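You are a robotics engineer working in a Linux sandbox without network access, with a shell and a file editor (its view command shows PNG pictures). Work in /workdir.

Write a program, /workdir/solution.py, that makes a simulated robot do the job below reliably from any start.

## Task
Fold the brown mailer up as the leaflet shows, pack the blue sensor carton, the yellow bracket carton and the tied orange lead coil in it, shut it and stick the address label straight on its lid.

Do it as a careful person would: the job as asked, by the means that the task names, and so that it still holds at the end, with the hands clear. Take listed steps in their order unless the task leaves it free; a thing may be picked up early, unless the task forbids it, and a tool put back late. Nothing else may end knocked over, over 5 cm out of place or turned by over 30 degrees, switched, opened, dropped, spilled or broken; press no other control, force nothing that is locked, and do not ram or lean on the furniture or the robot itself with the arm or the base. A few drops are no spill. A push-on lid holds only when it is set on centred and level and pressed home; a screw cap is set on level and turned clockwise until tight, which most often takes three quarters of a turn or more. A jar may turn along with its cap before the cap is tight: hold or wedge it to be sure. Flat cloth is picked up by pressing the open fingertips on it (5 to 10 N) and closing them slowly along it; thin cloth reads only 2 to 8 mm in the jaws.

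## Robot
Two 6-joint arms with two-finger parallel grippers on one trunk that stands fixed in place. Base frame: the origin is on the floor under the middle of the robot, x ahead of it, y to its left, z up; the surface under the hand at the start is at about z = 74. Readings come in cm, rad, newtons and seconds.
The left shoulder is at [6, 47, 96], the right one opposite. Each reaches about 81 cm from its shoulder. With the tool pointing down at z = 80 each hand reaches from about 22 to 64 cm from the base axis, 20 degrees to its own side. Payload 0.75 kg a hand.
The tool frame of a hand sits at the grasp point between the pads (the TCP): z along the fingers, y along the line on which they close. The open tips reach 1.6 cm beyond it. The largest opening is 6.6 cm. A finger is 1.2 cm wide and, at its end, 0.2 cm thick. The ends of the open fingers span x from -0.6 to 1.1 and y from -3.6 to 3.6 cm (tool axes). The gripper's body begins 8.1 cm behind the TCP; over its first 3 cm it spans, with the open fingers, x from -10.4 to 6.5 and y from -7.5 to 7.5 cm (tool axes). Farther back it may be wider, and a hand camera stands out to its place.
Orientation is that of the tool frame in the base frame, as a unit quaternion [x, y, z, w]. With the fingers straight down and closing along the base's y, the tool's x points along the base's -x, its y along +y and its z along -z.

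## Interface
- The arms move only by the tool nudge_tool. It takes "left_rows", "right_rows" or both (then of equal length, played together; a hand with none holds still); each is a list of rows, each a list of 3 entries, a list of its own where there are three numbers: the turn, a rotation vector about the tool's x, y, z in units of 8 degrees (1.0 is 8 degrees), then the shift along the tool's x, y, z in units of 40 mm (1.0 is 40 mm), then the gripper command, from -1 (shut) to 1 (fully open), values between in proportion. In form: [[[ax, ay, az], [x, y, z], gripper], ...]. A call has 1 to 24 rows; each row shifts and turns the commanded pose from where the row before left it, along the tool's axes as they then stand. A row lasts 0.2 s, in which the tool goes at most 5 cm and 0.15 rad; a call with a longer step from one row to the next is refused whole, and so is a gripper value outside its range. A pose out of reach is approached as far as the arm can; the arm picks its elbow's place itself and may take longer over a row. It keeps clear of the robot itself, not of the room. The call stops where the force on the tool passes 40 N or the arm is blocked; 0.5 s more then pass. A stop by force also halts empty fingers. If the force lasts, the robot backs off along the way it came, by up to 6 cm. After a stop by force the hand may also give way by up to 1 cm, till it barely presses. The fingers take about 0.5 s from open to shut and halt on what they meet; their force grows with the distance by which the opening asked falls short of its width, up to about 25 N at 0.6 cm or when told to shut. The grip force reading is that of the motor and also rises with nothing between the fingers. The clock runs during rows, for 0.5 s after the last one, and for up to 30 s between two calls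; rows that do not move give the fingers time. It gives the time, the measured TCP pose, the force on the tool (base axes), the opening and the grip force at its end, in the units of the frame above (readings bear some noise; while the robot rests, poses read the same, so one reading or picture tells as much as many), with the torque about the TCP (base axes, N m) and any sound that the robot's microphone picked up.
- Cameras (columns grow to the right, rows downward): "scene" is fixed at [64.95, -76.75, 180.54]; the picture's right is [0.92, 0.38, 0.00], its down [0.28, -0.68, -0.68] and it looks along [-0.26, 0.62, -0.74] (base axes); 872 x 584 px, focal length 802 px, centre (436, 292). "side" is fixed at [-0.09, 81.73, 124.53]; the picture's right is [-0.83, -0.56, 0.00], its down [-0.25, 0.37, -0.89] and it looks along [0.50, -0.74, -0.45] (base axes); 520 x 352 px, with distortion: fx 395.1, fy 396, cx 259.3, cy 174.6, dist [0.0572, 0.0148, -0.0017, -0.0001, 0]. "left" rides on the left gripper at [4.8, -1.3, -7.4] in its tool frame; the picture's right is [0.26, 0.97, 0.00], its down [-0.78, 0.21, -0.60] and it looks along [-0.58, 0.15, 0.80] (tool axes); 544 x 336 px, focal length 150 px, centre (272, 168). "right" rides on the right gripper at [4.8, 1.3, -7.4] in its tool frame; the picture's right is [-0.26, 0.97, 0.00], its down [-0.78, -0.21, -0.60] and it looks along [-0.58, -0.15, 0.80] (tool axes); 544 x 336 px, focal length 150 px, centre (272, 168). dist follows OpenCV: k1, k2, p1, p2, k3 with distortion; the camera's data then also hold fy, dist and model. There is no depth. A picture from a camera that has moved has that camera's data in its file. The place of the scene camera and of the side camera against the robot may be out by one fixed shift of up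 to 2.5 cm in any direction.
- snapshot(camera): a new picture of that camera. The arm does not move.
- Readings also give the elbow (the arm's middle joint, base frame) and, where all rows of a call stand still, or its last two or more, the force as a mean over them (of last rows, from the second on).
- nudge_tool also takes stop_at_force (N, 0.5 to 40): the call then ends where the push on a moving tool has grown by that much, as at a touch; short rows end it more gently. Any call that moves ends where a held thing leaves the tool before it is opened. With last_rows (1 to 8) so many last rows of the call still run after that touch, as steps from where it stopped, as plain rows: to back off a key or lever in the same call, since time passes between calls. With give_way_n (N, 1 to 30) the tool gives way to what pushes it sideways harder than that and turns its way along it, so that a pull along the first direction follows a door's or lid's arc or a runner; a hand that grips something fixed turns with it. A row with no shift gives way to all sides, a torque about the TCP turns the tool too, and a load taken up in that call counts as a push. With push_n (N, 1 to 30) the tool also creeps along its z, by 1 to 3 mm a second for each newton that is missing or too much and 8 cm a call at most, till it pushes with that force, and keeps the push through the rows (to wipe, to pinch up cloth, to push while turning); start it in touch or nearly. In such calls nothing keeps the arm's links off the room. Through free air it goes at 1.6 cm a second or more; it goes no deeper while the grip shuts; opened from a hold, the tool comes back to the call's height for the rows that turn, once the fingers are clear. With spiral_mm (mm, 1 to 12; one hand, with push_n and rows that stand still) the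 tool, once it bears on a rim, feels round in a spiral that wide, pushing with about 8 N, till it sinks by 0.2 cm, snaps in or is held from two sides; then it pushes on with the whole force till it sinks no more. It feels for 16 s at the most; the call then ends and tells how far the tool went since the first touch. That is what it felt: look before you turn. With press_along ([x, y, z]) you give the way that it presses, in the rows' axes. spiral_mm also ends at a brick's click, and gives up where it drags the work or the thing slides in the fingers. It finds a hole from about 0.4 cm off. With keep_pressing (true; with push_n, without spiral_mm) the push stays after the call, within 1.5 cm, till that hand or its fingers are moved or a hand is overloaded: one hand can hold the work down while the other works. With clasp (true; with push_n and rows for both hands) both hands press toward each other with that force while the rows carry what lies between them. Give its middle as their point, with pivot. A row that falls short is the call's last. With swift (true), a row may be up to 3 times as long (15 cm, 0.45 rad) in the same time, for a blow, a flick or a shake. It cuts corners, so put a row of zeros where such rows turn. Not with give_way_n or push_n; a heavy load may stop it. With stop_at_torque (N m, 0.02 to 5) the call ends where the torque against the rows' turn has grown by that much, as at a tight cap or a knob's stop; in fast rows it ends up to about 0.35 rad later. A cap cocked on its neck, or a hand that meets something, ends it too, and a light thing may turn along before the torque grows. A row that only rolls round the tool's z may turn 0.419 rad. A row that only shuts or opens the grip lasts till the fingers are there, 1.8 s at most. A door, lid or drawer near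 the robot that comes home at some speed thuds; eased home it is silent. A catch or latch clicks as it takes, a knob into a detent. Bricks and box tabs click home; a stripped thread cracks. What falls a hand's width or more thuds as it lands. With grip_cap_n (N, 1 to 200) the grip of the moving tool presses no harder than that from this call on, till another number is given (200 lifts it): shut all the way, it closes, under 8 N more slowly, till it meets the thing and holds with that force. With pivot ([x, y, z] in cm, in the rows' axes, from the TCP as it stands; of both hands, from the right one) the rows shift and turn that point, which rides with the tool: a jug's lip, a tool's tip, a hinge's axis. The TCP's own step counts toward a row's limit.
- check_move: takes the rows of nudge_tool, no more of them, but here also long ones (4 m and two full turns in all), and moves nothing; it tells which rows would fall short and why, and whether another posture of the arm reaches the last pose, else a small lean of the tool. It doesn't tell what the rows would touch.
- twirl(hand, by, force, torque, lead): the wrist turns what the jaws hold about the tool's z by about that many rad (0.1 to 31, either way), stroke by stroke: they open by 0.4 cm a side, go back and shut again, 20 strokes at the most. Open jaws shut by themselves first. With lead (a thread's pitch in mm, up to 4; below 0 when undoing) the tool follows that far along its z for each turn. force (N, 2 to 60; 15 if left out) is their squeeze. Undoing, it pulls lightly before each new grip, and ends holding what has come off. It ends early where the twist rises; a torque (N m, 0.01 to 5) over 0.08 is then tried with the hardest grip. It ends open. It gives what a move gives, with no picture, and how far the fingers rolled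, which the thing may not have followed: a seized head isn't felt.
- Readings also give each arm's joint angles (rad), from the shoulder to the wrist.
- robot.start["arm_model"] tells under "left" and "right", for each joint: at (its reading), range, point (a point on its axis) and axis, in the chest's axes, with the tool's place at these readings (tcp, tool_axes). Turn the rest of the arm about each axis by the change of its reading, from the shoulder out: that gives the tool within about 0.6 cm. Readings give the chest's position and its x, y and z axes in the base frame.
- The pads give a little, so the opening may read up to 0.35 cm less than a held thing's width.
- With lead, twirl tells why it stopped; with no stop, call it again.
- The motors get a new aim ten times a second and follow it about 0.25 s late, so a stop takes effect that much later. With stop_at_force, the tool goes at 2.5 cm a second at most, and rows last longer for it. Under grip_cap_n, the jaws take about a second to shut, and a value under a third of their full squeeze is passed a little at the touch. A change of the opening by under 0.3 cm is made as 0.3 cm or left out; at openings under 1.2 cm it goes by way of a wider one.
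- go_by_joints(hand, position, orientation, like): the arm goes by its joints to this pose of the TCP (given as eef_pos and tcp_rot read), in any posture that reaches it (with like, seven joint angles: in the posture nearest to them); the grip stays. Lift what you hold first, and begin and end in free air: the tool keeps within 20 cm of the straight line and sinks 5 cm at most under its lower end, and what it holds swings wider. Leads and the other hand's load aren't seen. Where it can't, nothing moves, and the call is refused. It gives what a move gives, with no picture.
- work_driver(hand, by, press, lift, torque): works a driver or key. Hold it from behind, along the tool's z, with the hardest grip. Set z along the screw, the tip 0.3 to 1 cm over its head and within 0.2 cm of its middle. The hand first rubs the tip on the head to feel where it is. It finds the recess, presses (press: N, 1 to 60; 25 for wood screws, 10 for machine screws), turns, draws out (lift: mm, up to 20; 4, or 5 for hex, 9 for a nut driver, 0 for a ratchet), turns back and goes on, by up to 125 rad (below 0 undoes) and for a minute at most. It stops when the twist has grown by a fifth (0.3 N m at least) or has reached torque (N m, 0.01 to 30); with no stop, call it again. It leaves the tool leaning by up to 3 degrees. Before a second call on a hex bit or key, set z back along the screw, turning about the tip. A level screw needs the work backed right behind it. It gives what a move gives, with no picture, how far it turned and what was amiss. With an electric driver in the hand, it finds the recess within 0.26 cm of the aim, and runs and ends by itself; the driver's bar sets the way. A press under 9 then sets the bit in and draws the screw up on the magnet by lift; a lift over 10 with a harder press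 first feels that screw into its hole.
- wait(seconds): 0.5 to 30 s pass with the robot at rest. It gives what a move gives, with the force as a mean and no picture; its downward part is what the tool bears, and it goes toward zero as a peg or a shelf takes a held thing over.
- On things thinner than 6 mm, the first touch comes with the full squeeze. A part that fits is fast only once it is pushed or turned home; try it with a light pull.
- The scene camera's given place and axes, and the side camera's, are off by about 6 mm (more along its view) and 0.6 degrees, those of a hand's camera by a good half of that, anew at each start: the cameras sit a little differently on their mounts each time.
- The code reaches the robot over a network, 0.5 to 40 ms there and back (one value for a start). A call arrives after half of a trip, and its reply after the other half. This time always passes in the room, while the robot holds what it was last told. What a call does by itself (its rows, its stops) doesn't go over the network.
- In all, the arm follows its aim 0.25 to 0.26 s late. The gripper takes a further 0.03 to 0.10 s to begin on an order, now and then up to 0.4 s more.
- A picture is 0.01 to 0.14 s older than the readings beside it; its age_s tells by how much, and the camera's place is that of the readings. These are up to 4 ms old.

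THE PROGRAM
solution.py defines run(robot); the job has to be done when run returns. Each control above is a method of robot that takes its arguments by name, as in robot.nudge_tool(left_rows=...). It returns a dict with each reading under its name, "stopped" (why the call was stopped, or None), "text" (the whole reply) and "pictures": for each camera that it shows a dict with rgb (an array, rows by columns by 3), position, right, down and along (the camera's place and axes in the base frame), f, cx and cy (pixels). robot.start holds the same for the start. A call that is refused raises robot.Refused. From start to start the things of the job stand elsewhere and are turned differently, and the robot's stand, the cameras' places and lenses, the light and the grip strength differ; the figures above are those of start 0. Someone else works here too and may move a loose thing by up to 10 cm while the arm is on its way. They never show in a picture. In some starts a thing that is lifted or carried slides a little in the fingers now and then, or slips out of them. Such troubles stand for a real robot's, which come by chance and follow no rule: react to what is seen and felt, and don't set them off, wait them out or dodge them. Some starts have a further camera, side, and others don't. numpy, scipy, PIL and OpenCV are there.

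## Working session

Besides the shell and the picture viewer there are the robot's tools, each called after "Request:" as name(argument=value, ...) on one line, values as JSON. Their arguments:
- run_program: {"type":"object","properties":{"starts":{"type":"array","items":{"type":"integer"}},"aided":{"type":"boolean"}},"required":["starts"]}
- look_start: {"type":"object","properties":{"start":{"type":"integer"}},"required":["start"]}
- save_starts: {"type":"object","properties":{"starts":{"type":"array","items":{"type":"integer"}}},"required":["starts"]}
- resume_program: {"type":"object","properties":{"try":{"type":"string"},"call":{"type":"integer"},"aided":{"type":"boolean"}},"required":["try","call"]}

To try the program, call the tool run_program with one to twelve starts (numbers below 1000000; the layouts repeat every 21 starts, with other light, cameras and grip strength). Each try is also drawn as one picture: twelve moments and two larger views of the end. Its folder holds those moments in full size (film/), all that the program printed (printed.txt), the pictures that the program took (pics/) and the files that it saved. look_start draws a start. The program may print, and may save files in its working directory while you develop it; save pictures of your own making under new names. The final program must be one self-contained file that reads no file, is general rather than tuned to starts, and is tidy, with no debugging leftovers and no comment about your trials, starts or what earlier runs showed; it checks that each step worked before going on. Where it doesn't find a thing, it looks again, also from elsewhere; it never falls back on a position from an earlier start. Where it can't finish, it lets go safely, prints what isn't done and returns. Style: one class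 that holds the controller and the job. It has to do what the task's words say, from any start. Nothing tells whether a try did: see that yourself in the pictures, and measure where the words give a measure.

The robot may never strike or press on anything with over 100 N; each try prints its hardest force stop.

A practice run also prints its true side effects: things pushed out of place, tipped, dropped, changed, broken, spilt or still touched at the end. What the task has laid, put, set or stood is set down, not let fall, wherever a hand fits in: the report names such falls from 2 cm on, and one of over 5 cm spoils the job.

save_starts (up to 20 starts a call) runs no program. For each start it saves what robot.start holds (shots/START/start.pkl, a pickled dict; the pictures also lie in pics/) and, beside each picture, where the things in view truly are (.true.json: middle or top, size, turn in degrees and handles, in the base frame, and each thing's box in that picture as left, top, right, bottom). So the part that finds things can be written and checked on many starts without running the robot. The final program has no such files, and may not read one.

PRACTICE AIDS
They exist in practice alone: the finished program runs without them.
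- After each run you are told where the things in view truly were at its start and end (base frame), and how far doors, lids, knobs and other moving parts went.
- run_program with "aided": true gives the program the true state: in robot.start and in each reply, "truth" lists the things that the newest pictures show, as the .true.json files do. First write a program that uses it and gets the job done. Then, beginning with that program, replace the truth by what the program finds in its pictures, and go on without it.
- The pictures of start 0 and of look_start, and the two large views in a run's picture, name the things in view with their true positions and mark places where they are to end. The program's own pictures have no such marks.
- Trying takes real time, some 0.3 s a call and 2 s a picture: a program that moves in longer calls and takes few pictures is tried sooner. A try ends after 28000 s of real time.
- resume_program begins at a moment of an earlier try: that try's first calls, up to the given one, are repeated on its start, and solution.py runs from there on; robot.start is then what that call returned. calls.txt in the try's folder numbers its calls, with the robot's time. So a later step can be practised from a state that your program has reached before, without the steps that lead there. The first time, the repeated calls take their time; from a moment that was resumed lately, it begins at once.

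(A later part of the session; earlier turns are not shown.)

```bash
cd /workdir/src; wc -l *.py; cat p0.py p1.py
```

```text
    75 dev.py
    51 dry.py
     6 ed.py
     8 mk.py
    11 off.py
   175 p0.py
   183 p1.py
   234 p2.py
   287 p3.py
   112 p4.py
    79 p5.py
   122 p6.py
   126 p7.py
   228 p8.py
     7 reach.py
    11 rec.py
    26 t1.py
    21 t10.py
    12 t11.py
     8 t12.py
    47 t13.py
    25 t14.py
     7 t2.py
     8 t3.py
    15 t4.py
    21 t5.py
    22 t6.py
     7 t7.py
    26 t8.py
    19 t9.py
    20 tips.py
    11 x1.py
    17 x10.py
    11 x11.py
    26 x12.py
     7 x13.py
    12 x14.py
    11 x15.py
    10 x16.py
     4 x17.py
    31 x2.py
     6 x3.py
    39 x4.py
    15 x5.py
    16 x6.py
    23 x7.py
    20 x8.py
    13 x9.py
     8 xa.py
     6 xh.py
     6 xj.py
  2291 total
"""Fold a die-cut mailer, pack it, shut it and label it, with two arms and their hand cameras.

Lengths are in cm, forces in N, and angles in degrees unless they are joint readings or estimator
states. The job is written in the mailer's frame: origin under the middle of its floor, u to the
right, v toward the lid, z up. A hand, like a side of the mailer, is -1 (left) or +1 (right).
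"""
import re

import cv2
import numpy as np
from scipy.ndimage import map_coordinates
from scipy.spatial.transform import Rotation

LEFT, RIGHT = -1, 1
NAME = {LEFT: 'left', RIGHT: 'right'}
WALL = {1: 'back', -1: 'front'}
U, V, UP = np.eye(3)
BENCH_Z = 74.0

# Arm: shoulders, links, joint ranges (rad) and joint stiffness (N m / rad).
SHOULDER = {LEFT: np.array([6., 47., 96.]), RIGHT: np.array([6., -47., 96.])}
UPPER_ARM, FOREARM, WRIST = np.array([5.955, 0., 30.]), 30., 19.97
JOINT_LOW = np.array([-3.0, -1.78, .07, -3.0, .15, -3.0])
JOINT_HIGH = np.array([3.0, 1.19, 3.07, 3.0, 2.16, 3.0])
STIFFNESS = np.array([43., 265., 227., 78., 37., 10.4])
OPEN, TIP = 6.6, 1.6
BASE_FRONT, BASE_TOP = 17.5, 83.

# An open fingertip's corner (tool axes); in the left camera, the two borders that leave it and their normals (px).
FINGER_CORNER = np.array([.85, 3.36, TIP])
FINGER_BORDERS = {-1: [[(-30, 3), (-.1, -1)], [(-.8, 13), (1, .06)]], 1: [[(27, 14), (.46, -.89)], [(-5, 11), (-.91, -.42)]]}

# Die-cut: for each panel its parent, a point on its crease, the crease's axis and its outline.
CARD = .3
PANELS = {
    'floor': (None, None, None, [(-9.32, -5.65), (9.32, -5.65), (9.32, 5.65), (-9.32, 5.65)]),
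    'front': ('floor', (0, -5.65), -U, [(-9, -11.36), (-1, -11.36), (-.7, -10.65), (0, -10.35), (.7, -10.65),
                                        (1, -11.36), (9, -11.36), (9, -5.65), (-9, -5.65)]),
    'back': ('floor', (0, 5.65), U, [(-9, 5.65), (9, 5.65), (9, 11.45), (-9, 11.45)]),
    'lid': ('back', (0, 11.45), U, [(-8.2, 11.45), (8.2, 11.45), (8.2, 22.42), (-8.2, 22.42)]),
    'tuck': ('lid', (0, 22.42), U, [(-7.7, 22.42), (7.7, 22.42), (7.7, 26), (7.3, 27.1), (6.1, 27.7),
                                    (-6.1, 27.7), (-7.3, 27.1), (-7.7, 26)]),
}
SIDE_PANELS = {
    'front ear': ('front', 9, [(9, -11.2), (11.6, -11), (14, -9.6), (14, -6.3), (13.7, -5.9), (9, -5.9)]),
    'back ear': ('back', 9, [(9, 5.9), (13.7, 5.9), (14, 6.3), (14, 9.6), (11.6, 11), (9, 11.2)]),
    'outer': ('floor', 9.32, [(9.32, -5.65), (15.13, -5.65), (15.13, 5.65), (9.32, 5.65)]),
    'ridge': ('outer', 15.13, [(15.13, -5.35), (15.81, -5.35), (15.81, 5.35), (15.13, 5.35)]),
    'inner': ('ridge', 15.81, [(15.81, -5.35), (21.25, -5.05), (21.25, -4), (21.65, -3.8), (21.65, -2.2),
                               (21.25, -2), (21.25, 2), (21.65, 2.2), (21.65, 3.8), (21.25, 4), (21.25, 5.05),
                               (15.81, 5.35)]),
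    'wing': ('lid', 8.2, [(8.2, 11.5), (9.6, 12), (10.75, 13), (11.9, 14.5), (13, 16.3), (13, 19.9), (8.2, 21.8)]),
}
PANELS.update({(name, s): ((parent, s) if parent in SIDE_PANELS else parent, (s * crease, 0), -s * V,
                           [(s * u, v) for u, v in outline[::s]])
               for s in NAME for name, (parent, crease, outline) in SIDE_PANELS.items()})

# Spots by which the flat blank may be dragged, and the frame in which the mailer stands square to the robot.
DRAG_SPOTS = np.array([(s * u, v, 0.) for s in NAME for u, v in ((18.5, -2.5), (18.5, 2.5), (12, -3), (12, 3), (11.5, 8.3), (11.3, -8.3), (6, -8.7),
                                                                (10.7, 17), (5.5, 20), (5, 25), (5, 14), (2, -8))])
SQUARE = np.array([[0., 1, 0], [-1, 0, 0], [0, 0, 1]])

# While a wall is cranked over by an ear: the wall's angles, and the ear's that keep the hand off the bench.
EAR_PATH = {1: ((0, 20, 60, 90, 120, 170), (78, 60, 25, -5, -45, -78)),
            -1: ((0, 20, 40, 70, 90, 150, 170), (88, 88, 75, 22, 2, -45, -47))}

# Rolling a side wall over: u and z of the inner fingertip, the tool's lean, its opening and its pitch.
ROLL_ENTRY = ((22, 8, 35, 0, 0), (23, 1.6, 40, 0, 0), (21.5, 1.6, 48, 0, 0), (19.8, 1.9, 52, 0, 0), (18.6, 2, 52, 0, 0))
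ROLL_OVER = ((16.6, 4.7, 60, 0, 0), (14.4, 7.2, 60, 3, 0), (11.8, 8.3, 60, 5.4, 0), (9.5, 8.7, 60, 5.4, 0),
             (7.9, 8.5, 60, 5.4, 0), (6.6, 7.6, 55, 5.4, 3), (6.1, 6.2, 50, 5.4, 7), (6.1, 4.7, 35, 4.4, 13),
             (6.2, 3.6, 18, 3.8, 19), (6.3, 2.5, 6, 3.7, 24), (6.4, 1.2, 0, 3.7, 30))
ROLL_AGAIN = ((19, 11, 45, 5.4, 0), (17, 8.6, 60, 5.4, 0)) + ROLL_OVER[2:]
ROLL_SQUEEZE = ((7.2, 1.4, -4, 2.6, 30), (7.8, 1.6, -4, 1.9, 30), (8.3, 1.8, -4, 1.2, 30), (8.6, 1.9, -4, .2, 30))

LID_HINGE, LID_LENGTH, LID_TOP = np.array([0, 5.65, 5.95]), 10.97, 6.1

# The label: its size, its height on the feeder (base frame), and its middle on the lid.
LABEL_SIZE, LABEL_Z, LABEL_PLACE = (8., 6.), 81.5, np.array([2.3, .15, LID_TOP])

# The goods, in the order of packing: their size; the point where the jaws take them, and the jaws' width before and
# after; their place in the mailer, how far they are slid left to it, and the tool's lean there.
GOODS = {'blue sensor carton': ((7.4, 3.6, 1.8), (np.zeros(3), OPEN, 4.4), (-5.1, .6, 1.2, -12)),
         'yellow bracket carton': ((5.6, 3.6, 1.8), (-V, OPEN, 4.3), (-.7, 1.6, 1.5, 0)),
         'orange lead coil': ((5.2, 5.2, 1.7), (-2 * U, 3.2, 2.7), (4.9, -.6, 0, 0))}

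# Where the left hand has room to turn (base frame).
FREE = np.array([38., 42., BENCH_Z])

# The plan of the bench: the base-frame places of its cells.
CELL = .5
PLAN = np.dstack([*np.mgrid[8:86:CELL, -58:76:CELL], np.full((156, 268), BENCH_Z)])

# Estimator state: per hand 6 joint offsets, 3 of base shift and 6 of camera mount; then a twist of
# the camera that holds for one picture only, the mailer's x, y and yaw, and its crease angles.
HAND_STATE = {LEFT: np.arange(15), RIGHT: np.arange(15, 30)}
WOBBLE, PLACE = np.arange(30, 36), np.arange(36, 39)
CREASE = {name: 38 + i for i, name in enumerate(PANELS) if i}
HAND_SPREAD = [.035] * 6 + [.5] * 3 + [.3] * 3 + [.007] * 3
WOBBLE_SPREAD = [.1] * 3 + [.005] * 3


def unit(v):
    return np.asarray(v, float) / np.linalg.norm(v)


def spin(axis, rad=1.):
    """The matrix of a turn by the rotation vector axis * rad."""
    return cv2.Rodrigues(np.asarray(axis, float) * rad)[0]


def turn(axis, degrees):
    return spin(axis, np.radians(degrees))


def wrap(rad):
    return (rad + np.pi) % (2 * np.pi) - np.pi


def tool(camera_side, lean=0., toward=0.):
    """Tool axes: fingers down with the camera at that bearing, then the tips leant toward a bearing."""
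    return turn(turn(UP, toward) @ -V, lean) @ turn(UP, camera_side) @ np.diag([1., -1., -1.])


def inward(hand, lean, camera_side=-90., toward=180., pitch=0.):
    """Tool axes for a hand that leans in from its own side and pitches its tips toward the lid.

    The bearings are the right hand's, and are mirrored for the left.
    """
    return turn(turn(UP, 90 + hand * (toward - 90)) @ -V, lean) @ turn(U, pitch) @ tool(90 + hand * (camera_side - 90))


def forward(hand, q):
    """TCP, tool axes, and each joint's axis and a point on it."""
    point, frame, axes, points = SHOULDER[hand], np.eye(3), [], []
    links = (0 * UP, UPPER_ARM, FOREARM * UP, 0 * UP, 0 * UP, WRIST * UP)
    for angle, axis, link in zip(q, (UP, V, V, UP, V, UP), links):
        axes.append(frame @ axis)
        points.append(point)
        frame = frame @ spin(axis, angle)
        point = point + frame @ link
    return point, frame, np.array(axes), np.array(points)


def inverse(hand, point, frame):
    """Joint angles for a TCP pose, elbow up; beyond reach, those of the stretched arm."""
    wrist = point - WRIST * frame[:, 2] - SHOULDER[hand]
    out, far, upper = np.hypot(*wrist[:2]), np.linalg.norm(wrist), np.linalg.norm(UPPER_ARM)
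    waist = np.arctan2(wrist[1], wrist[0])
    first = np.arctan2(out, wrist[2]) - np.arccos(min((upper ** 2 + far ** 2 - FOREARM ** 2) / (2 * upper * far), 1))
    second = np.arctan2(out - upper * np.sin(first), wrist[2] - upper * np.cos(first)) % (2 * np.pi)
    shoulder = first - np.arctan2(UPPER_ARM[0], UPPER_ARM[2])
    rest = (spin(UP, waist) @ spin(V, second)).T @ frame
    return np.array([waist, shoulder, second - shoulder, np.arctan2(rest[1, 2], rest[0, 2]),
                     np.arccos(np.clip(rest[2, 2], -1, 1)), np.arctan2(rest[2, 1], -rest[2, 0])])


class MailerJob:
    """The arms' controller, the estimator of the mailer's state, and the job itself."""

    def __init__(self, robot):
        self.robot, self.last = robot, robot.start
        self.state = np.zeros(39 + len(CREASE))
        self.cover = np.diag(np.square(HAND_SPREAD * 2 + WOBBLE_SPREAD + [0.] * (3 + len(CREASE))) + 1e-6)
        self.command, self.aim, self.gap, self.force, self.heading, self.lag, self.mount = ({} for _ in range(7))
        for hand in NAME:
            point, frame = self.command[hand] = self.reading(hand)
            place, axes = self.stated_camera(self.last['pictures'][NAME[hand]])
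            self.mount[hand] = frame.T @ (place - point), frame.T @ axes
            self.aim[hand], self.force[hand] = self.joints(hand), np.zeros(3)
            self.gap[hand] = min(self.opening(hand), OPEN)
            self.heading[hand], self.lag[hand] = np.zeros(6), np.zeros((2, 6))
        self.cast, self.clicks, self.packing = {}, 0, False
        self.tips = []  #D
        self.state[PLACE] = 35, 0, -np.pi / 2
        self.bench_edge, self.leaflet, self.goods, self.views = 33., 58., {}, []

    # ------------------------------------------------------------------ arms

    def reading(self, hand):
        return (np.array(self.last[NAME[hand] + '_eef_pos'], float),
                Rotation.from_quat(self.last[NAME[hand] + '_tcp_rot']).as_matrix())

    def joints(self, hand):
        return inverse(hand, *self.reading(hand))

    def opening(self, hand):
        return self.last[NAME[hand] + '_finger_gap']

    def mailer_frame(self, state=None):
        x, y, yaw = (self.state if state is None else state)[PLACE]
        return np.array([x, y, BENCH_Z]), spin(UP, yaw)

    def local(self, point):
        origin, axes = self.mailer_frame()
        return (np.asarray(point, float) - origin) @ axes

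    def world(self, point):
        origin, axes = self.mailer_frame()
        return origin + np.asarray(point, float) @ axes.T

    def pose(self, hand, q=None):
        """The calibrated TCP pose in the mailer's frame, as read or at the joint readings q."""
        error = self.state[HAND_STATE[hand]]
        point, frame = forward(hand, (self.joints(hand) if q is None else q) + error[:6])[:2]
        return self.local(point + error[6:9]), self.mailer_frame()[1].T @ frame

    def solve(self, hand, point, frame):
        """The joint readings for a TCP pose in the mailer's frame, or None where it is out of reach."""
        error = self.state[HAND_STATE[hand]]
        q = inverse(hand, self.world(point) - error[6:9], self.mailer_frame()[1] @ frame)
        reached = q[2] > .25 and (q - error[:6] > JOINT_LOW).all() and (q - error[:6] < JOINT_HIGH).all()
        return q - error[:6] if reached else None

    def tip(self, hand, finger=0):
        """Where a fingertip (+1 or -1 along the tool's y, 0 between the two) is."""
        point, frame = self.pose(hand)
        return point + frame @ [0, finger * self.opening(hand) / 2, TIP]

    def felt(self, hand):
        return np.array(self.last[NAME[hand] + '_force']) @ self.mailer_frame()[1]

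    def settle(self, hand):
        """Plan on from where the hand is, not from where it was sent."""
        self.aim[hand] = self.joints(hand)

    def swing_and_roll(self, hand, point, frame):
        """The tool's lean as a rotation vector, and its roll, unwrapped about the wrist's middle."""
        axis = np.cross(frame[:, 2], UP)
        swing = axis / (np.linalg.norm(axis) + 1e-9) * np.arccos(np.clip(-frame[2, 2], -1, 1))
        side = spin(swing).T @ frame[:, 0]
        out = self.world(point - WRIST * frame[:, 2]) - SHOULDER[hand]
        middle = np.arctan2(out[1], out[0]) + np.pi - self.state[PLACE[2]]
        return np.r_[swing, middle + wrap(np.arctan2(side[1], side[0]) - middle)]

    def trace(self, hand, ways, step):
        """Cut way points into rows of (joint readings, opening, force).

        A way point may give: p, the place of a fingertip; finger, which one; R, the tool's axes; gap;
        F, the force to bear on the work; step, the longest step; rows, the least number of rows;
        sweep, to go straight in the joints' space instead of the room's.
        """
        rows = [(self.aim[hand], self.gap[hand], self.force[hand])]
        for way in ways:
            q, gap, force = rows[-1]
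            point, frame = self.pose(hand, q)
            lever = np.array([0, way.get('finger', 0) / 2, 0])
            start = point + frame @ (lever * gap + TIP * UP)
            end, end_frame = np.array(way.get('p', start), float), way.get('R', frame)
            end_gap, end_force = way.get('gap', gap), np.array(way.get('F', force), float)
            goal = self.solve(hand, end - end_frame @ (lever * end_gap + TIP * UP), end_frame)
            if way.get('sweep') and goal is not None:
                count = 1 + int(np.abs((goal - q) * [1.5, 1.5, 1.5, 1, 1, 1]).sum() / .18)
                rows += [(q + t * (goal - q), end_gap, end_force) for t in np.arange(1, count + 1) / count]
                continue
            attitude = self.swing_and_roll(hand, start, frame)
            change = self.swing_and_roll(hand, end, end_frame) - attitude
            if np.trace(frame.T @ end_frame) > 2.7:
                change[3] = wrap(change[3])
            count = int(np.ceil(max(way.get('rows', 1), np.linalg.norm(end - start) / way.get('step', step),
                                    np.linalg.norm(change) / .125, abs(end_gap - gap) / 1.7)))
            for t in np.arange(1, count + 1) / count:
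                *swing, roll = attitude + t * change
                frame, width = spin(swing) @ tool(np.degrees(roll)), gap + t * (end_gap - gap)
                q = self.solve(hand, start + t * (end - start) - frame @ (lever * width + TIP * UP), frame)
                if q is None or np.abs(q - rows[-1][0]).max() > 1:
                    self.log('unreachable', hand, way, t, rows[-1][0])  #D
                    raise RuntimeError(f'the {NAME[hand]} hand cannot reach where it has to')
                rows.append((q, width, force + t * (end_force - force)))
        return rows[1:]

    @staticmethod
    def friction(hand, q, torque):
        """How far (rad) each joint trails its command; it grows with the load on the joint."""
        reach = forward(hand, q)[1][:2, 2] @ [np.cos(q[0]), np.sin(q[0])]
        elbow = 3.45 * np.sin(q[1] + q[2]) + .72 * reach
        shoulder = elbow + 5.7 * np.sin(q[1]) + 1.14 * np.cos(q[1])
        return np.array([5.5, .2 + 2 * abs(shoulder - torque[1]), 6 + .8 * abs(elbow - torque[2]), 2, 2.2, 5]) / 1000

    def compensate(self, hand, rows):
        """The poses to command so that the soft joints follow the rows and bear their forces."""
        mark, run, poses = self.joints(hand), np.zeros(6), []
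        for q, gap, force in rows:
            moved = np.abs(q - mark) > .001
            heading = np.where(moved, np.sign(q - mark), self.heading[hand])
            run = run * (heading == self.heading[hand]) + np.abs(q - mark) * moved
            mark, self.heading[hand] = np.where(moved, q, mark), heading
            point, _, axes, points = forward(hand, q)
            torque = np.cross(axes, point - points) @ self.mailer_frame()[1] @ force / 100
            learnt = (self.lag[hand][0] * (1 + heading) + self.lag[hand][1] * (1 - heading)) / 2
            lead = learnt + heading * self.friction(hand, q, torque) + torque / STIFFNESS
            poses.append((*forward(hand, q + lead)[:2], gap))
        return poses, run

    def play(self, poses, carrying=False):
        """Send hands through commanded poses, {hand: [(point, axes, opening)]}. True unless they were stopped.

        The robot also stops when card slips from between the fingers; unless a thing is carried, it is sent on.
        """
        count, done, slips = max(map(len, poses.values())), 0, 0
        while done < count:
            rows, at, marks = {NAME[hand] + '_rows': [] for hand in poses}, dict(self.command), []
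            while done < count and len(marks) < 24:
                steps = {hand: (p[done][0] - at[hand][0], Rotation.from_matrix(at[hand][1].T @ p[done][1]).as_rotvec())
                         for hand, p in poses.items()}
                parts = 1 + int(max(max(np.linalg.norm(a) / 4.8, np.linalg.norm(b) / .145) for a, b in steps.values()))
                for hand, (shift, twist) in steps.items():
                    point, frame = at[hand]
                    rows[NAME[hand] + '_rows'].append([(np.degrees(twist) / 8 / parts).tolist(), (shift @ frame / 4 / parts).tolist(),
                                                       float(np.clip(2 * poses[hand][done][2] / OPEN - 1, -1, 1))])
                    at[hand] = point + shift / parts, frame @ spin(twist / parts)
                marks.append(done)
                done += parts == 1
            self.last = self.robot.nudge_tool(**rows)
            self.clicks += self.last.get('heard', '').count('click')
            self.heard()  #D
            stop = self.last['stopped']
            short = [hand for hand in poses if any(key.startswith(NAME[hand] + ' hand out of reach') for key in self.last)]
            if stop or short: self.log('!!!', stop, [(k, v) for k, v in self.last.items() if 'reach' in k])  #D
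            if not stop:
                self.command = at
                for hand in short:
                    self.command[hand] = self.compensate(hand, [(self.joints(hand), 0, self.force[hand])])[0][0][:2]
                continue
            idle = {hand: (*at[hand], self.gap[hand]) for hand in NAME if hand not in poses}
            self.command, row = {hand: self.reading(hand) for hand in NAME}, re.search(r'row (\d+)', stop)
            if 'left the tool' in stop and row and not carrying and slips < 5:
                poses, done = {**poses, **{hand: [pose] * count for hand, pose in idle.items()}}, marks[int(row[1]) - 1]
                slips += 1
                continue
            for hand in poses:
                self.force[hand] = np.zeros(3)
                self.settle(hand)
            if any(self.force[hand].any() for hand in idle):
                self.play({hand: [pose] for hand, pose in idle.items()})
            return False
        return True

    def move(self, ways, step=3., free=True, carrying=False):
        """Move one hand or both, {hand: way points}; in free air the joints' lag is learnt. True if not stopped."""
        traces = {hand: self.trace(hand, way if isinstance(way, list) else [way], step) for hand, way in ways.items()}
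        count = max(map(len, traces.values()))
        poses, runs, before = {}, {}, dict(self.command)
        for hand, trace in traces.items():
            poses[hand], runs[hand] = self.compensate(hand, [trace[((i + 1) * len(trace) - 1) // count] for i in range(count)])
            self.aim[hand], self.gap[hand], self.force[hand] = trace[-1]
        if not self.play(poses, carrying):
            return False
        for hand in ways:
            gentle = np.linalg.norm(poses[hand][-1][0] - ([before[hand]] + poses[hand])[-2][0]) < 1.4
            if free and gentle and not self.force[hand].any():
                miss = np.clip(self.aim[hand] - self.joints(hand), -.01, .01) * (runs[hand] > .01)
                self.lag[hand] += miss * (.45 + .15 * np.outer([1, -1], self.heading[hand]))
        return True

    def go(self, hand, p=None, R=None, free=True, **way):
        """Move one hand to one way point."""
        way.update({key: value for key, value in (('p', p), ('R', R)) if value is not None})
        return self.move({hand: way}, free=free)
```

```bash
cd /workdir/src; cat p3.py
```

```text
    # ------------------------------------------------------------------ basic skills

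    def land(self, hand, p, finger=0):
        """Lower a fingertip from just above p until something bears it."""
        for depth in (.4, .8, 1.2, 1.6):
            self.go(hand, np.subtract(p, depth * UP), finger=finger, step=.4, free=False)
            if self.tip(hand, finger)[2] > p[2] - depth + .2:
                break
        self.rep('land', hand, finger=finger)  #D
        self.settle(hand)

    def hold(self, hand, u, v, frame, gap, force=22.):
        """Pin the card to the bench with the fingertips."""
        self.move({hand: [dict(p=[u, v, max(self.tip(hand)[2], 7)], R=frame, gap=gap), dict(p=[u, v, 2.5]),
                          dict(p=[u, v, 1], step=.8)]})
        self.land(hand, [u, v, CARD])
        self.go(hand, F=-force * UP, rows=2)

    def rise(self, *hands, height=9.):
        """Ease off, and draw the tools back along themselves to that height."""
        ways = {}
        for hand in hands:
            self.settle(hand)
            tip, along = self.tip(hand), self.pose(hand)[1][:, 2]
            ways[hand] = [dict(F=[0, 0, 0], rows=2), dict(p=tip + along * min((height - tip[2]) / min(along[2], -.5), 0))]
        self.move(ways)

    def glide(self, hand, spot, frame, gap):
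        """Bring the outer fingertip inward just over the bench until the card's edge at that spot stops it."""
        out, spot = hand * U, np.array([*spot, 0.])
        way = dict(finger=-hand, gap=gap, R=frame)
        self.move({hand: [dict(way, p=spot + 2.4 * out + 4 * UP), dict(way, p=spot + 2.4 * out + .7 * UP, step=1.2)]})
        self.land(hand, spot + 2.4 * out, -hand)
        spot[2], correction = self.tip(hand, -hand)[2], np.zeros(3)
        for ahead, height in ((1.9, .3), (1.3, .17), (.7, .07), (-.5, .02), (-1.1, .02), (-1.7, .02)):
            goal = spot + ahead * out + height * UP
            self.go(hand, goal + correction, finger=-hand, step=.5, free=False)
            correction += (goal - self.tip(hand, -hand)) * [0, 1, .8]
            self.rep('glide', hand, finger=-hand)  #D
            if ahead < 0 and (self.tip(hand, -hand) - spot) @ out < .3:
                break
        self.settle(hand)
        stopped = self.tip(hand, -hand)
        self.move({hand: [dict(F=-2 * out - 6 * UP, rows=2), dict(F=-8 * out - 3 * UP, rows=2)]}, free=False)
        self.rep('seated', hand, finger=-hand)  #D
        return stopped[2] < spot[2] + .35 and (stopped - self.tip(hand, -hand)) @ out < 1.2

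    def poke(self, hand, length, top, force=7.):
        """Raise a flat flap by its free edge: push toward its crease and carry the edge up by friction."""
        out, hold = hand * U, self.force[-hand] * UP
        hinge = self.tip(hand, -hand) - length * out
        for _ in range(4):
            self.settle(hand)
            arm = self.tip(hand, -hand) - hinge
            now, radius = np.arctan2(arm[2], arm @ out), np.hypot(arm[2], arm @ out)
            self.log('   lever %.0f r %.1f' % (np.degrees(now), radius), self.tip(hand, -hand), self.felt(hand).round())  #D
            if now > top - .2 or radius < length - .9:
                break
            ways = [dict(F=-force * out - 2 * UP, rows=2)] if now < .05 else []
            for angle in np.linspace(now, min(now + .5, top), 6)[1:]:
                ray, round_ = np.cos(angle) * out + np.sin(angle) * UP, np.cos(angle) * UP - np.sin(angle) * out
                ways.append(dict(p=hinge + radius * ray, finger=-hand, F=1.5 * round_ - force * ray))
            self.move({hand: ways, -hand: [dict(F=hold + .6 * force * out, rows=2), dict(rows=len(ways) - 1)]}, free=False)
        self.settle(hand)
        self.move({hand: [dict(F=[0, 0, 0], rows=2), dict(p=hinge + (length + 1.3) * out + 2.5 * UP, finger=-hand, step=1.5)],
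                   -hand: [dict(F=hold, rows=2), dict(rows=2)]}, free=False)
        return hinge

    def from_base(self, way):
        """A way point given in the base frame, in the mailer's frame."""
        axes = self.mailer_frame()[1]
        return {key: self.local(value) if key == 'p' else axes.T @ value if key in 'RF' else value for key, value in way.items()}

    def drag(self, x, y):
        """One stroke: slide and turn the blank toward its working place under a fingertip of each hand."""
        origin, axes = self.mailer_frame()
        swing = np.clip(wrap(-np.pi / 2 - self.state[PLACE[2]]), -1.1, 1.1)
        pivot, goal = self.world(4 * V), np.array([x + 4, y, BENCH_Z])
        arms = self.world(DRAG_SPOTS) - pivot
        paths = np.array([pivot + arms] + [goal + arms @ spin(UP, a).T for a in np.linspace(0, swing, 5)])
        nearest = max(self.bench_edge + 3, 25)
        cost = 5 * np.maximum([nearest, -21] - paths[..., :2].min(0), 0).sum(1) + np.maximum(paths[..., 0].max(0) - 45, 0)
        far = {hand: np.maximum(np.linalg.norm((paths - SHOULDER[hand])[..., :2], axis=2).max(0) - 57, 0) for hand in NAME}
        chosen = {hand: ((-hand * paths[..., 1]).min(0) - cost - 9 * far[hand] - .1 * np.abs(paths[-1, :, 0] - x)).argmax() for hand in NAME}
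        frames = {hand: axes.T @ tool(180, 6, hand * 105) for hand in NAME}
        self.move({hand: dict(p=DRAG_SPOTS[chosen[hand]] + 8 * UP, R=frames[hand], gap=0) for hand in NAME})
        for hand in NAME:
            self.hold(hand, *DRAG_SPOTS[chosen[hand]][:2], frames[hand], 0, 7)
        ways = {}
        for hand in NAME:
            path = paths[:, chosen[hand]] + self.tip(hand)[2] * UP
            ways[hand] = [self.from_base(dict(p=a + (b - a) * t, F=-7 * UP + 2.5 * unit(b - a + 1e-6) - hand * V))
                          for a, b, parts in zip(path, path[1:], [1 + int(np.linalg.norm(goal - pivot) / 1.5)] + [1 + int(3 * abs(swing))] * 4)
                          for t in np.arange(1, parts + 1) / parts if np.linalg.norm(b - a) > .1 or b is not path[-1]]
        self.move(ways, step=4, free=False)
        self.rep('dragged', LEFT, RIGHT)  #D
        self.rise(*NAME)
        self.state[PLACE] = [*(goal - spin(UP, swing) @ axes @ (4 * V))[:2], self.state[PLACE[2]] + swing]
        self.expect(shift=.7 + .08 * np.linalg.norm(goal - pivot) + abs(swing), yaw=2 + 5 * abs(swing))

    def inspect(self, hand, target, lean=40., distance=13.):
        self.move({hand: self.gaze(target, distance, inward(hand, lean))})
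        return self.look(hand)

    # ------------------------------------------------------------------ walls and ears

    def pinch_ear(self, end):
        """Stand the left ear of the front (-1) or back (+1) wall up and pinch it. The ear's angle, or None."""
        root = -9.
        if self.angle((WALL[end] + ' ear', LEFT)) < 14:
            if not self.glide(LEFT, (-14, end * 7.9), inward(LEFT, 20), 3.5):
                return None
            root = self.poke(LEFT, 5, .92)[0]
        else:
            self.go(LEFT, [-17, end * 7.9, 3], inward(LEFT, 42), gap=3.5, finger=1)
        lean, pitch = (12, -35) if end > 0 else (2, 45)
        under = [dict(p=[root - out, end * 7.9, z], R=inward(LEFT, tilt, pitch=t * pitch), finger=1)
                 for out, z, tilt, t in ((6, .55, 42, 0), (4.4, .55, 42, 0), (3.2, 1.1, 42, 0), (2, 2, 25, 0),
                                         (1, 2.6, lean + 4, .2), (.2 + 2.8 * np.tan(np.radians(lean)), 2.8, lean, 1))]
        self.move({LEFT: under + [dict(gap=0, finger=1, rows=4), dict(rows=2)]}, step=1, free=False)
        self.rep('pinch', LEFT)  #D
        self.peek('pinched')  #D
        self.settle(LEFT)
        return 90 - lean if self.opening(LEFT) > .08 else None

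    def crank_wall(self, end, ear, x, y):
        """Fold a wall over onto the floor by its pinched ear, so that it springs back upright; halfway, slide to x, y."""
        hinge, root = np.array([0, end * 5.65, CARD / 2]), np.array([-9, 0, CARD / 2])
        tip, frame = self.tip(LEFT), self.pose(LEFT)[1]
        slide = self.local([x, y, BENCH_Z])

        def bent(angle, slid=1.):
            own = turn(V, np.interp(angle, *EAR_PATH[end]) - ear)
            wall = turn(U, end * angle)
            return dict(p=hinge + wall @ (root + own @ (tip - root) - hinge) + .2 * UP + slid * slide, R=wall @ own @ frame)

        self.rise(RIGHT, height=5)
        self.hold(RIGHT, 18.5, -1, inward(RIGHT, 15, 90), 0, 9)
        self.move({LEFT: [bent(a, 0) for a in range(5, 61, 5)]}, free=False)
        if np.linalg.norm(slide) > .5:
            self.move({LEFT: bent(60), RIGHT: dict(p=self.tip(RIGHT) + slide, F=2.5 * unit(slide) - 8 * UP)}, step=1.2, free=False)
            self.go(RIGHT, F=-10 * UP)
        arc = [bent(a) for a in range(65, 166, 5)]
        self.move({LEFT: arc + [dict(F=-8 * UP * (end > 0), rows=2)]}, free=False)
        self.rep('cranked', LEFT)  #D
        self.peek('cranked')  #D
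        if end > 0:
            spot = np.array([slide[0] + 5, self.tip(LEFT)[1] - 3.6, 0])
            self.rise(RIGHT, height=10)
            self.move({RIGHT: [dict(p=spot + [13, 0, 10], R=inward(RIGHT, 25)), dict(p=spot + 9 * UP), dict(p=spot + 4.5 * UP, step=1.5)]})
            self.peek('above')  #D
            for z in (3, 2.5, 2, 1.5):
                self.go(RIGHT, spot + z * UP, F=-4 * UP, step=.5, free=False)
                self.rep('pressed', RIGHT, LEFT)  #D
                self.peek('pressed')  #D
        self.last = self.robot.wait(seconds=20)
        self.peek('dwelt')  #D
        if end > 0:
            self.move({RIGHT: [dict(p=spot + 9 * UP, F=[0, 0, 0]), dict(p=spot + [14, 0, 10])]})
        self.move({LEFT: [dict(arc[-1], F=[0, 0, 0], rows=2)] + arc[-2:6:-1] + [dict(gap=2.5, rows=3), dict(p=arc[7]['p'] - 8 * arc[7]['R'][:, 2])]}, free=False)
        self.state[PLACE[:2]] = x, y

    def fold_ear(self, hand, end):
        """Push an ear in round its upright crease, far enough that it springs back to nearly square."""
        wall = turn(U, end * self.angle(WALL[end]))

        def beside(radius, angle, height):
            a = np.radians(angle)
            return end * 5.65 * V + wall @ [hand * (9 + radius * np.cos(a)), end * height, radius * np.sin(a)] + CARD / 2 * UP

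        frame = inward(hand, 52, -105, 168 if end > 0 else 180)
        self.move({hand: [dict(p=[hand * 16.5, end * 11.5, 7.5], R=frame, gap=0), dict(p=beside(6.8, -55, 2.4), step=2)]})
        arc = [beside(*way) for way in ((4.3, -45, 1.9), (3.7, -15, 1.8), (3.7, 15, 2.2), (3.8, 40, 2.7), (3.9, 65, 3.1), (4, 90, 3),
                                        (4.1, 112, 2.6), (4.2, 132, 2.2), (4.3, 146, 1.9))]
        self.move({hand: [dict(p=p, rows=4 if i < 5 else 2) for i, p in enumerate(arc)]}, free=False)
        self.last = self.robot.wait(seconds=4)
        self.rep('ear', hand)  #D
        self.peek('ear')  #D
        self.move({hand: [dict(p=beside(4, 115, 1.8)), dict(p=beside(4, 60, 1.8)), dict(p=[hand * 17, end * 3, 5])]}, step=2, free=False)

    def pinch_front(self, hand):
        """Take the front wall from above, to hold the mailer by it. True if there is card in the jaws."""
        v = self.on_panel('front', 0, -9)[1]
        self.move({hand: [dict(p=[hand * 8, v, 10], R=inward(hand, 15, 180), gap=4, F=[0, 0, 0]), dict(p=[hand * 6, v, 7]),
                          dict(p=[hand * 5, v, 3.2], step=1)]})
        self.move({hand: [dict(gap=0, rows=3), dict(rows=2)]}, free=False)
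        self.settle(hand)
        self.go(hand, F=-16 * UP, rows=2, free=False)
        self.rep('front pinch', hand)  #D
        return .08 < self.opening(hand) < .5

    def slide(self, hand, x, y):
        """Slide the mailer by its pinched front wall to that place, square to the robot."""
        self.settle(hand)
        tip = self.tip(hand)
        self.go(hand, F=[0, 0, 0], rows=2, free=False)
        self.state[PLACE] = x, y, -np.pi / 2
        self.move({hand: [dict(p=tip + .2 * UP, R=inward(hand, 15, 180), step=1), dict(p=tip, F=-16 * UP, rows=2)]}, free=False)

    def let_go(self, hand, gap=3.5, height=12.):
        self.settle(hand)
        self.move({hand: [dict(F=[0, 0, 0], rows=2), dict(gap=gap, rows=3)]}, free=False)
        self.rise(hand, height=height)

    def pull_back(self, hand):
        """Pinch a folded back ear and pull the wall upright by it, so that the side wall can close over the ear."""
        def bent(angle, up=0., **way):
            tilt = turn(U, angle - 90)
            frame = tilt @ inward(hand, 0, 90, pitch=32)
            return dict(way, p=5.65 * V + tilt @ [hand * 9, -2.7, 3.3] - up * frame[:, 2], R=frame)

        start = self.angle('back')
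        self.move({hand: [dict(p=[hand * 14, -4, 13], R=bent(start)['R'], gap=4), bent(start, 5), bent(start, step=1)]})
        self.move({hand: [dict(gap=0, rows=3), dict(rows=2), bent(96, F=-6 * UP, rows=5), dict(rows=10)]}, free=False)
        self.rep('pulled', hand)  #D
        self.peek()  #D
        self.move({hand: [bent(90, F=[0, 0, 0], rows=2), dict(gap=3, rows=3), bent(90, 5), dict(p=[hand * 14, -4, 13])]}, free=False)
        self.expect({'back': 86}, 5, shift=.3, yaw=1.5)

    @staticmethod
    def roll_ways(hand, path, **more):
        return [dict(p=[hand * u, np.interp(pitch, (24, 30), (-.6, .7)), z], R=inward(hand, lean, pitch=pitch), gap=gap, finger=hand, **more)
                for u, z, lean, gap, pitch in path]

    def get_under(self, hand, pivot):
        """Tip the mailer about its far edge by the pinched front wall, and put a fingertip under the raised flap."""
        self.settle(-hand)
        entry, tip, frame = self.roll_ways(hand, ROLL_ENTRY), self.tip(-hand), self.pose(-hand)[1]
        edge, most = -hand * pivot * U, 290 / (pivot + 21)

        def tipped(part):
            roll = turn(V, -hand * most * part)
            return dict(p=edge + roll @ (tip - edge) + .3 * part * UP, R=roll @ frame, F=[0, 0, 0])

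        self.move({hand: entry[:2]}, step=2)
        self.move({-hand: [tipped(part) for part in (0, .3, .6, .85, 1)]}, free=False)
        self.move({hand: entry[2:4]}, step=1)
        self.peek('under')  #D
        self.move({-hand: [tipped(part) for part in (.7, .4, .15, 0)] + [dict(F=-16 * UP, rows=2)],
                   hand: [dict(entry[4], rows=4), dict(rows=2)]}, free=False)

    def squeeze_wall(self, hand):
        """Close the jaws on the foot of the rolled wall, rising so that its tabs ride over the floor. Its thickness."""
        for attempt in range(3):
            ways = self.roll_ways(hand, [(u, z + .3 * attempt * i, *rest) for i, (u, z, *rest) in enumerate(ROLL_SQUEEZE)], rows=2)
            self.move({hand: ways}, free=False)
            self.rep('squeezed', hand)  #D
            self.peek()  #D
            if self.opening(hand) < 1.2:
                break
            self.move({hand: [dict(gap=3.7, finger=-hand, rows=2), *self.roll_ways(hand, ROLL_OVER[-1:])]}, step=1, free=False)
        return self.opening(hand)

    def draw_wall(self, hand, push):
        """Push the squeezed inner wall outward, against the other hand's hold, and draw it down by friction."""
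        self.settle(hand)
        inner, hold = self.tip(hand, hand), self.force[-hand]
        self.move({hand: [dict(p=inner, finger=hand, gap=1.5, F=push * hand * U, rows=3), dict(rows=1),
                          dict(p=[*inner[:2], .9], finger=hand, F=push * (hand * U - .7 * UP), rows=5), dict(rows=2)],
                   -hand: [dict(F=hold - .6 * push * hand * U, rows=3), dict(rows=8)]}, free=False)
        self.rep('drawn', hand)  #D
        self.peek()  #D
        self.settle(hand)
        self.move({hand: dict(F=2 * hand * U, rows=3), -hand: dict(F=hold, rows=3)}, free=False)

    def press_ridge(self, hand, u):
        """Press on the top of a rolled wall that stands at u."""
        self.move({hand: [dict(p=[u, .7, 2.5], gap=2.2, F=[0, 0, 0], rows=2), dict(p=[u, .7, 7.6], step=1.3), dict(gap=0, rows=3),
                          dict(p=[u, .7, 6], step=.6), dict(F=-18 * UP, rows=3), dict(rows=3)]}, free=False)
        self.rep('ridge', hand)  #D
        self.peek()  #D

    def roll_wall(self, hand, path):
        """Roll a side flap over the ears, and work it down until its tabs click into their slots. Its thickness."""
        self.move({hand: self.roll_ways(hand, path)}, step=1, free=False)
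        self.peek('rolled')  #D
        thickness, u = self.squeeze_wall(hand), self.tip(hand)[0]
        if .6 < thickness < 1.2 and not self.clicks:
            self.draw_wall(hand, 16)
            if not self.clicks:
                self.move({hand: [dict(p=[u, .7, 2.2], F=[0, 0, 0], rows=3), dict(gap=0, rows=3), dict(rows=1)]}, free=False)
                self.draw_wall(hand, 21)
            if not self.clicks:
                self.press_ridge(hand, u - .15 * hand)
        self.let_go(hand, gap=4.5)
        return thickness
```

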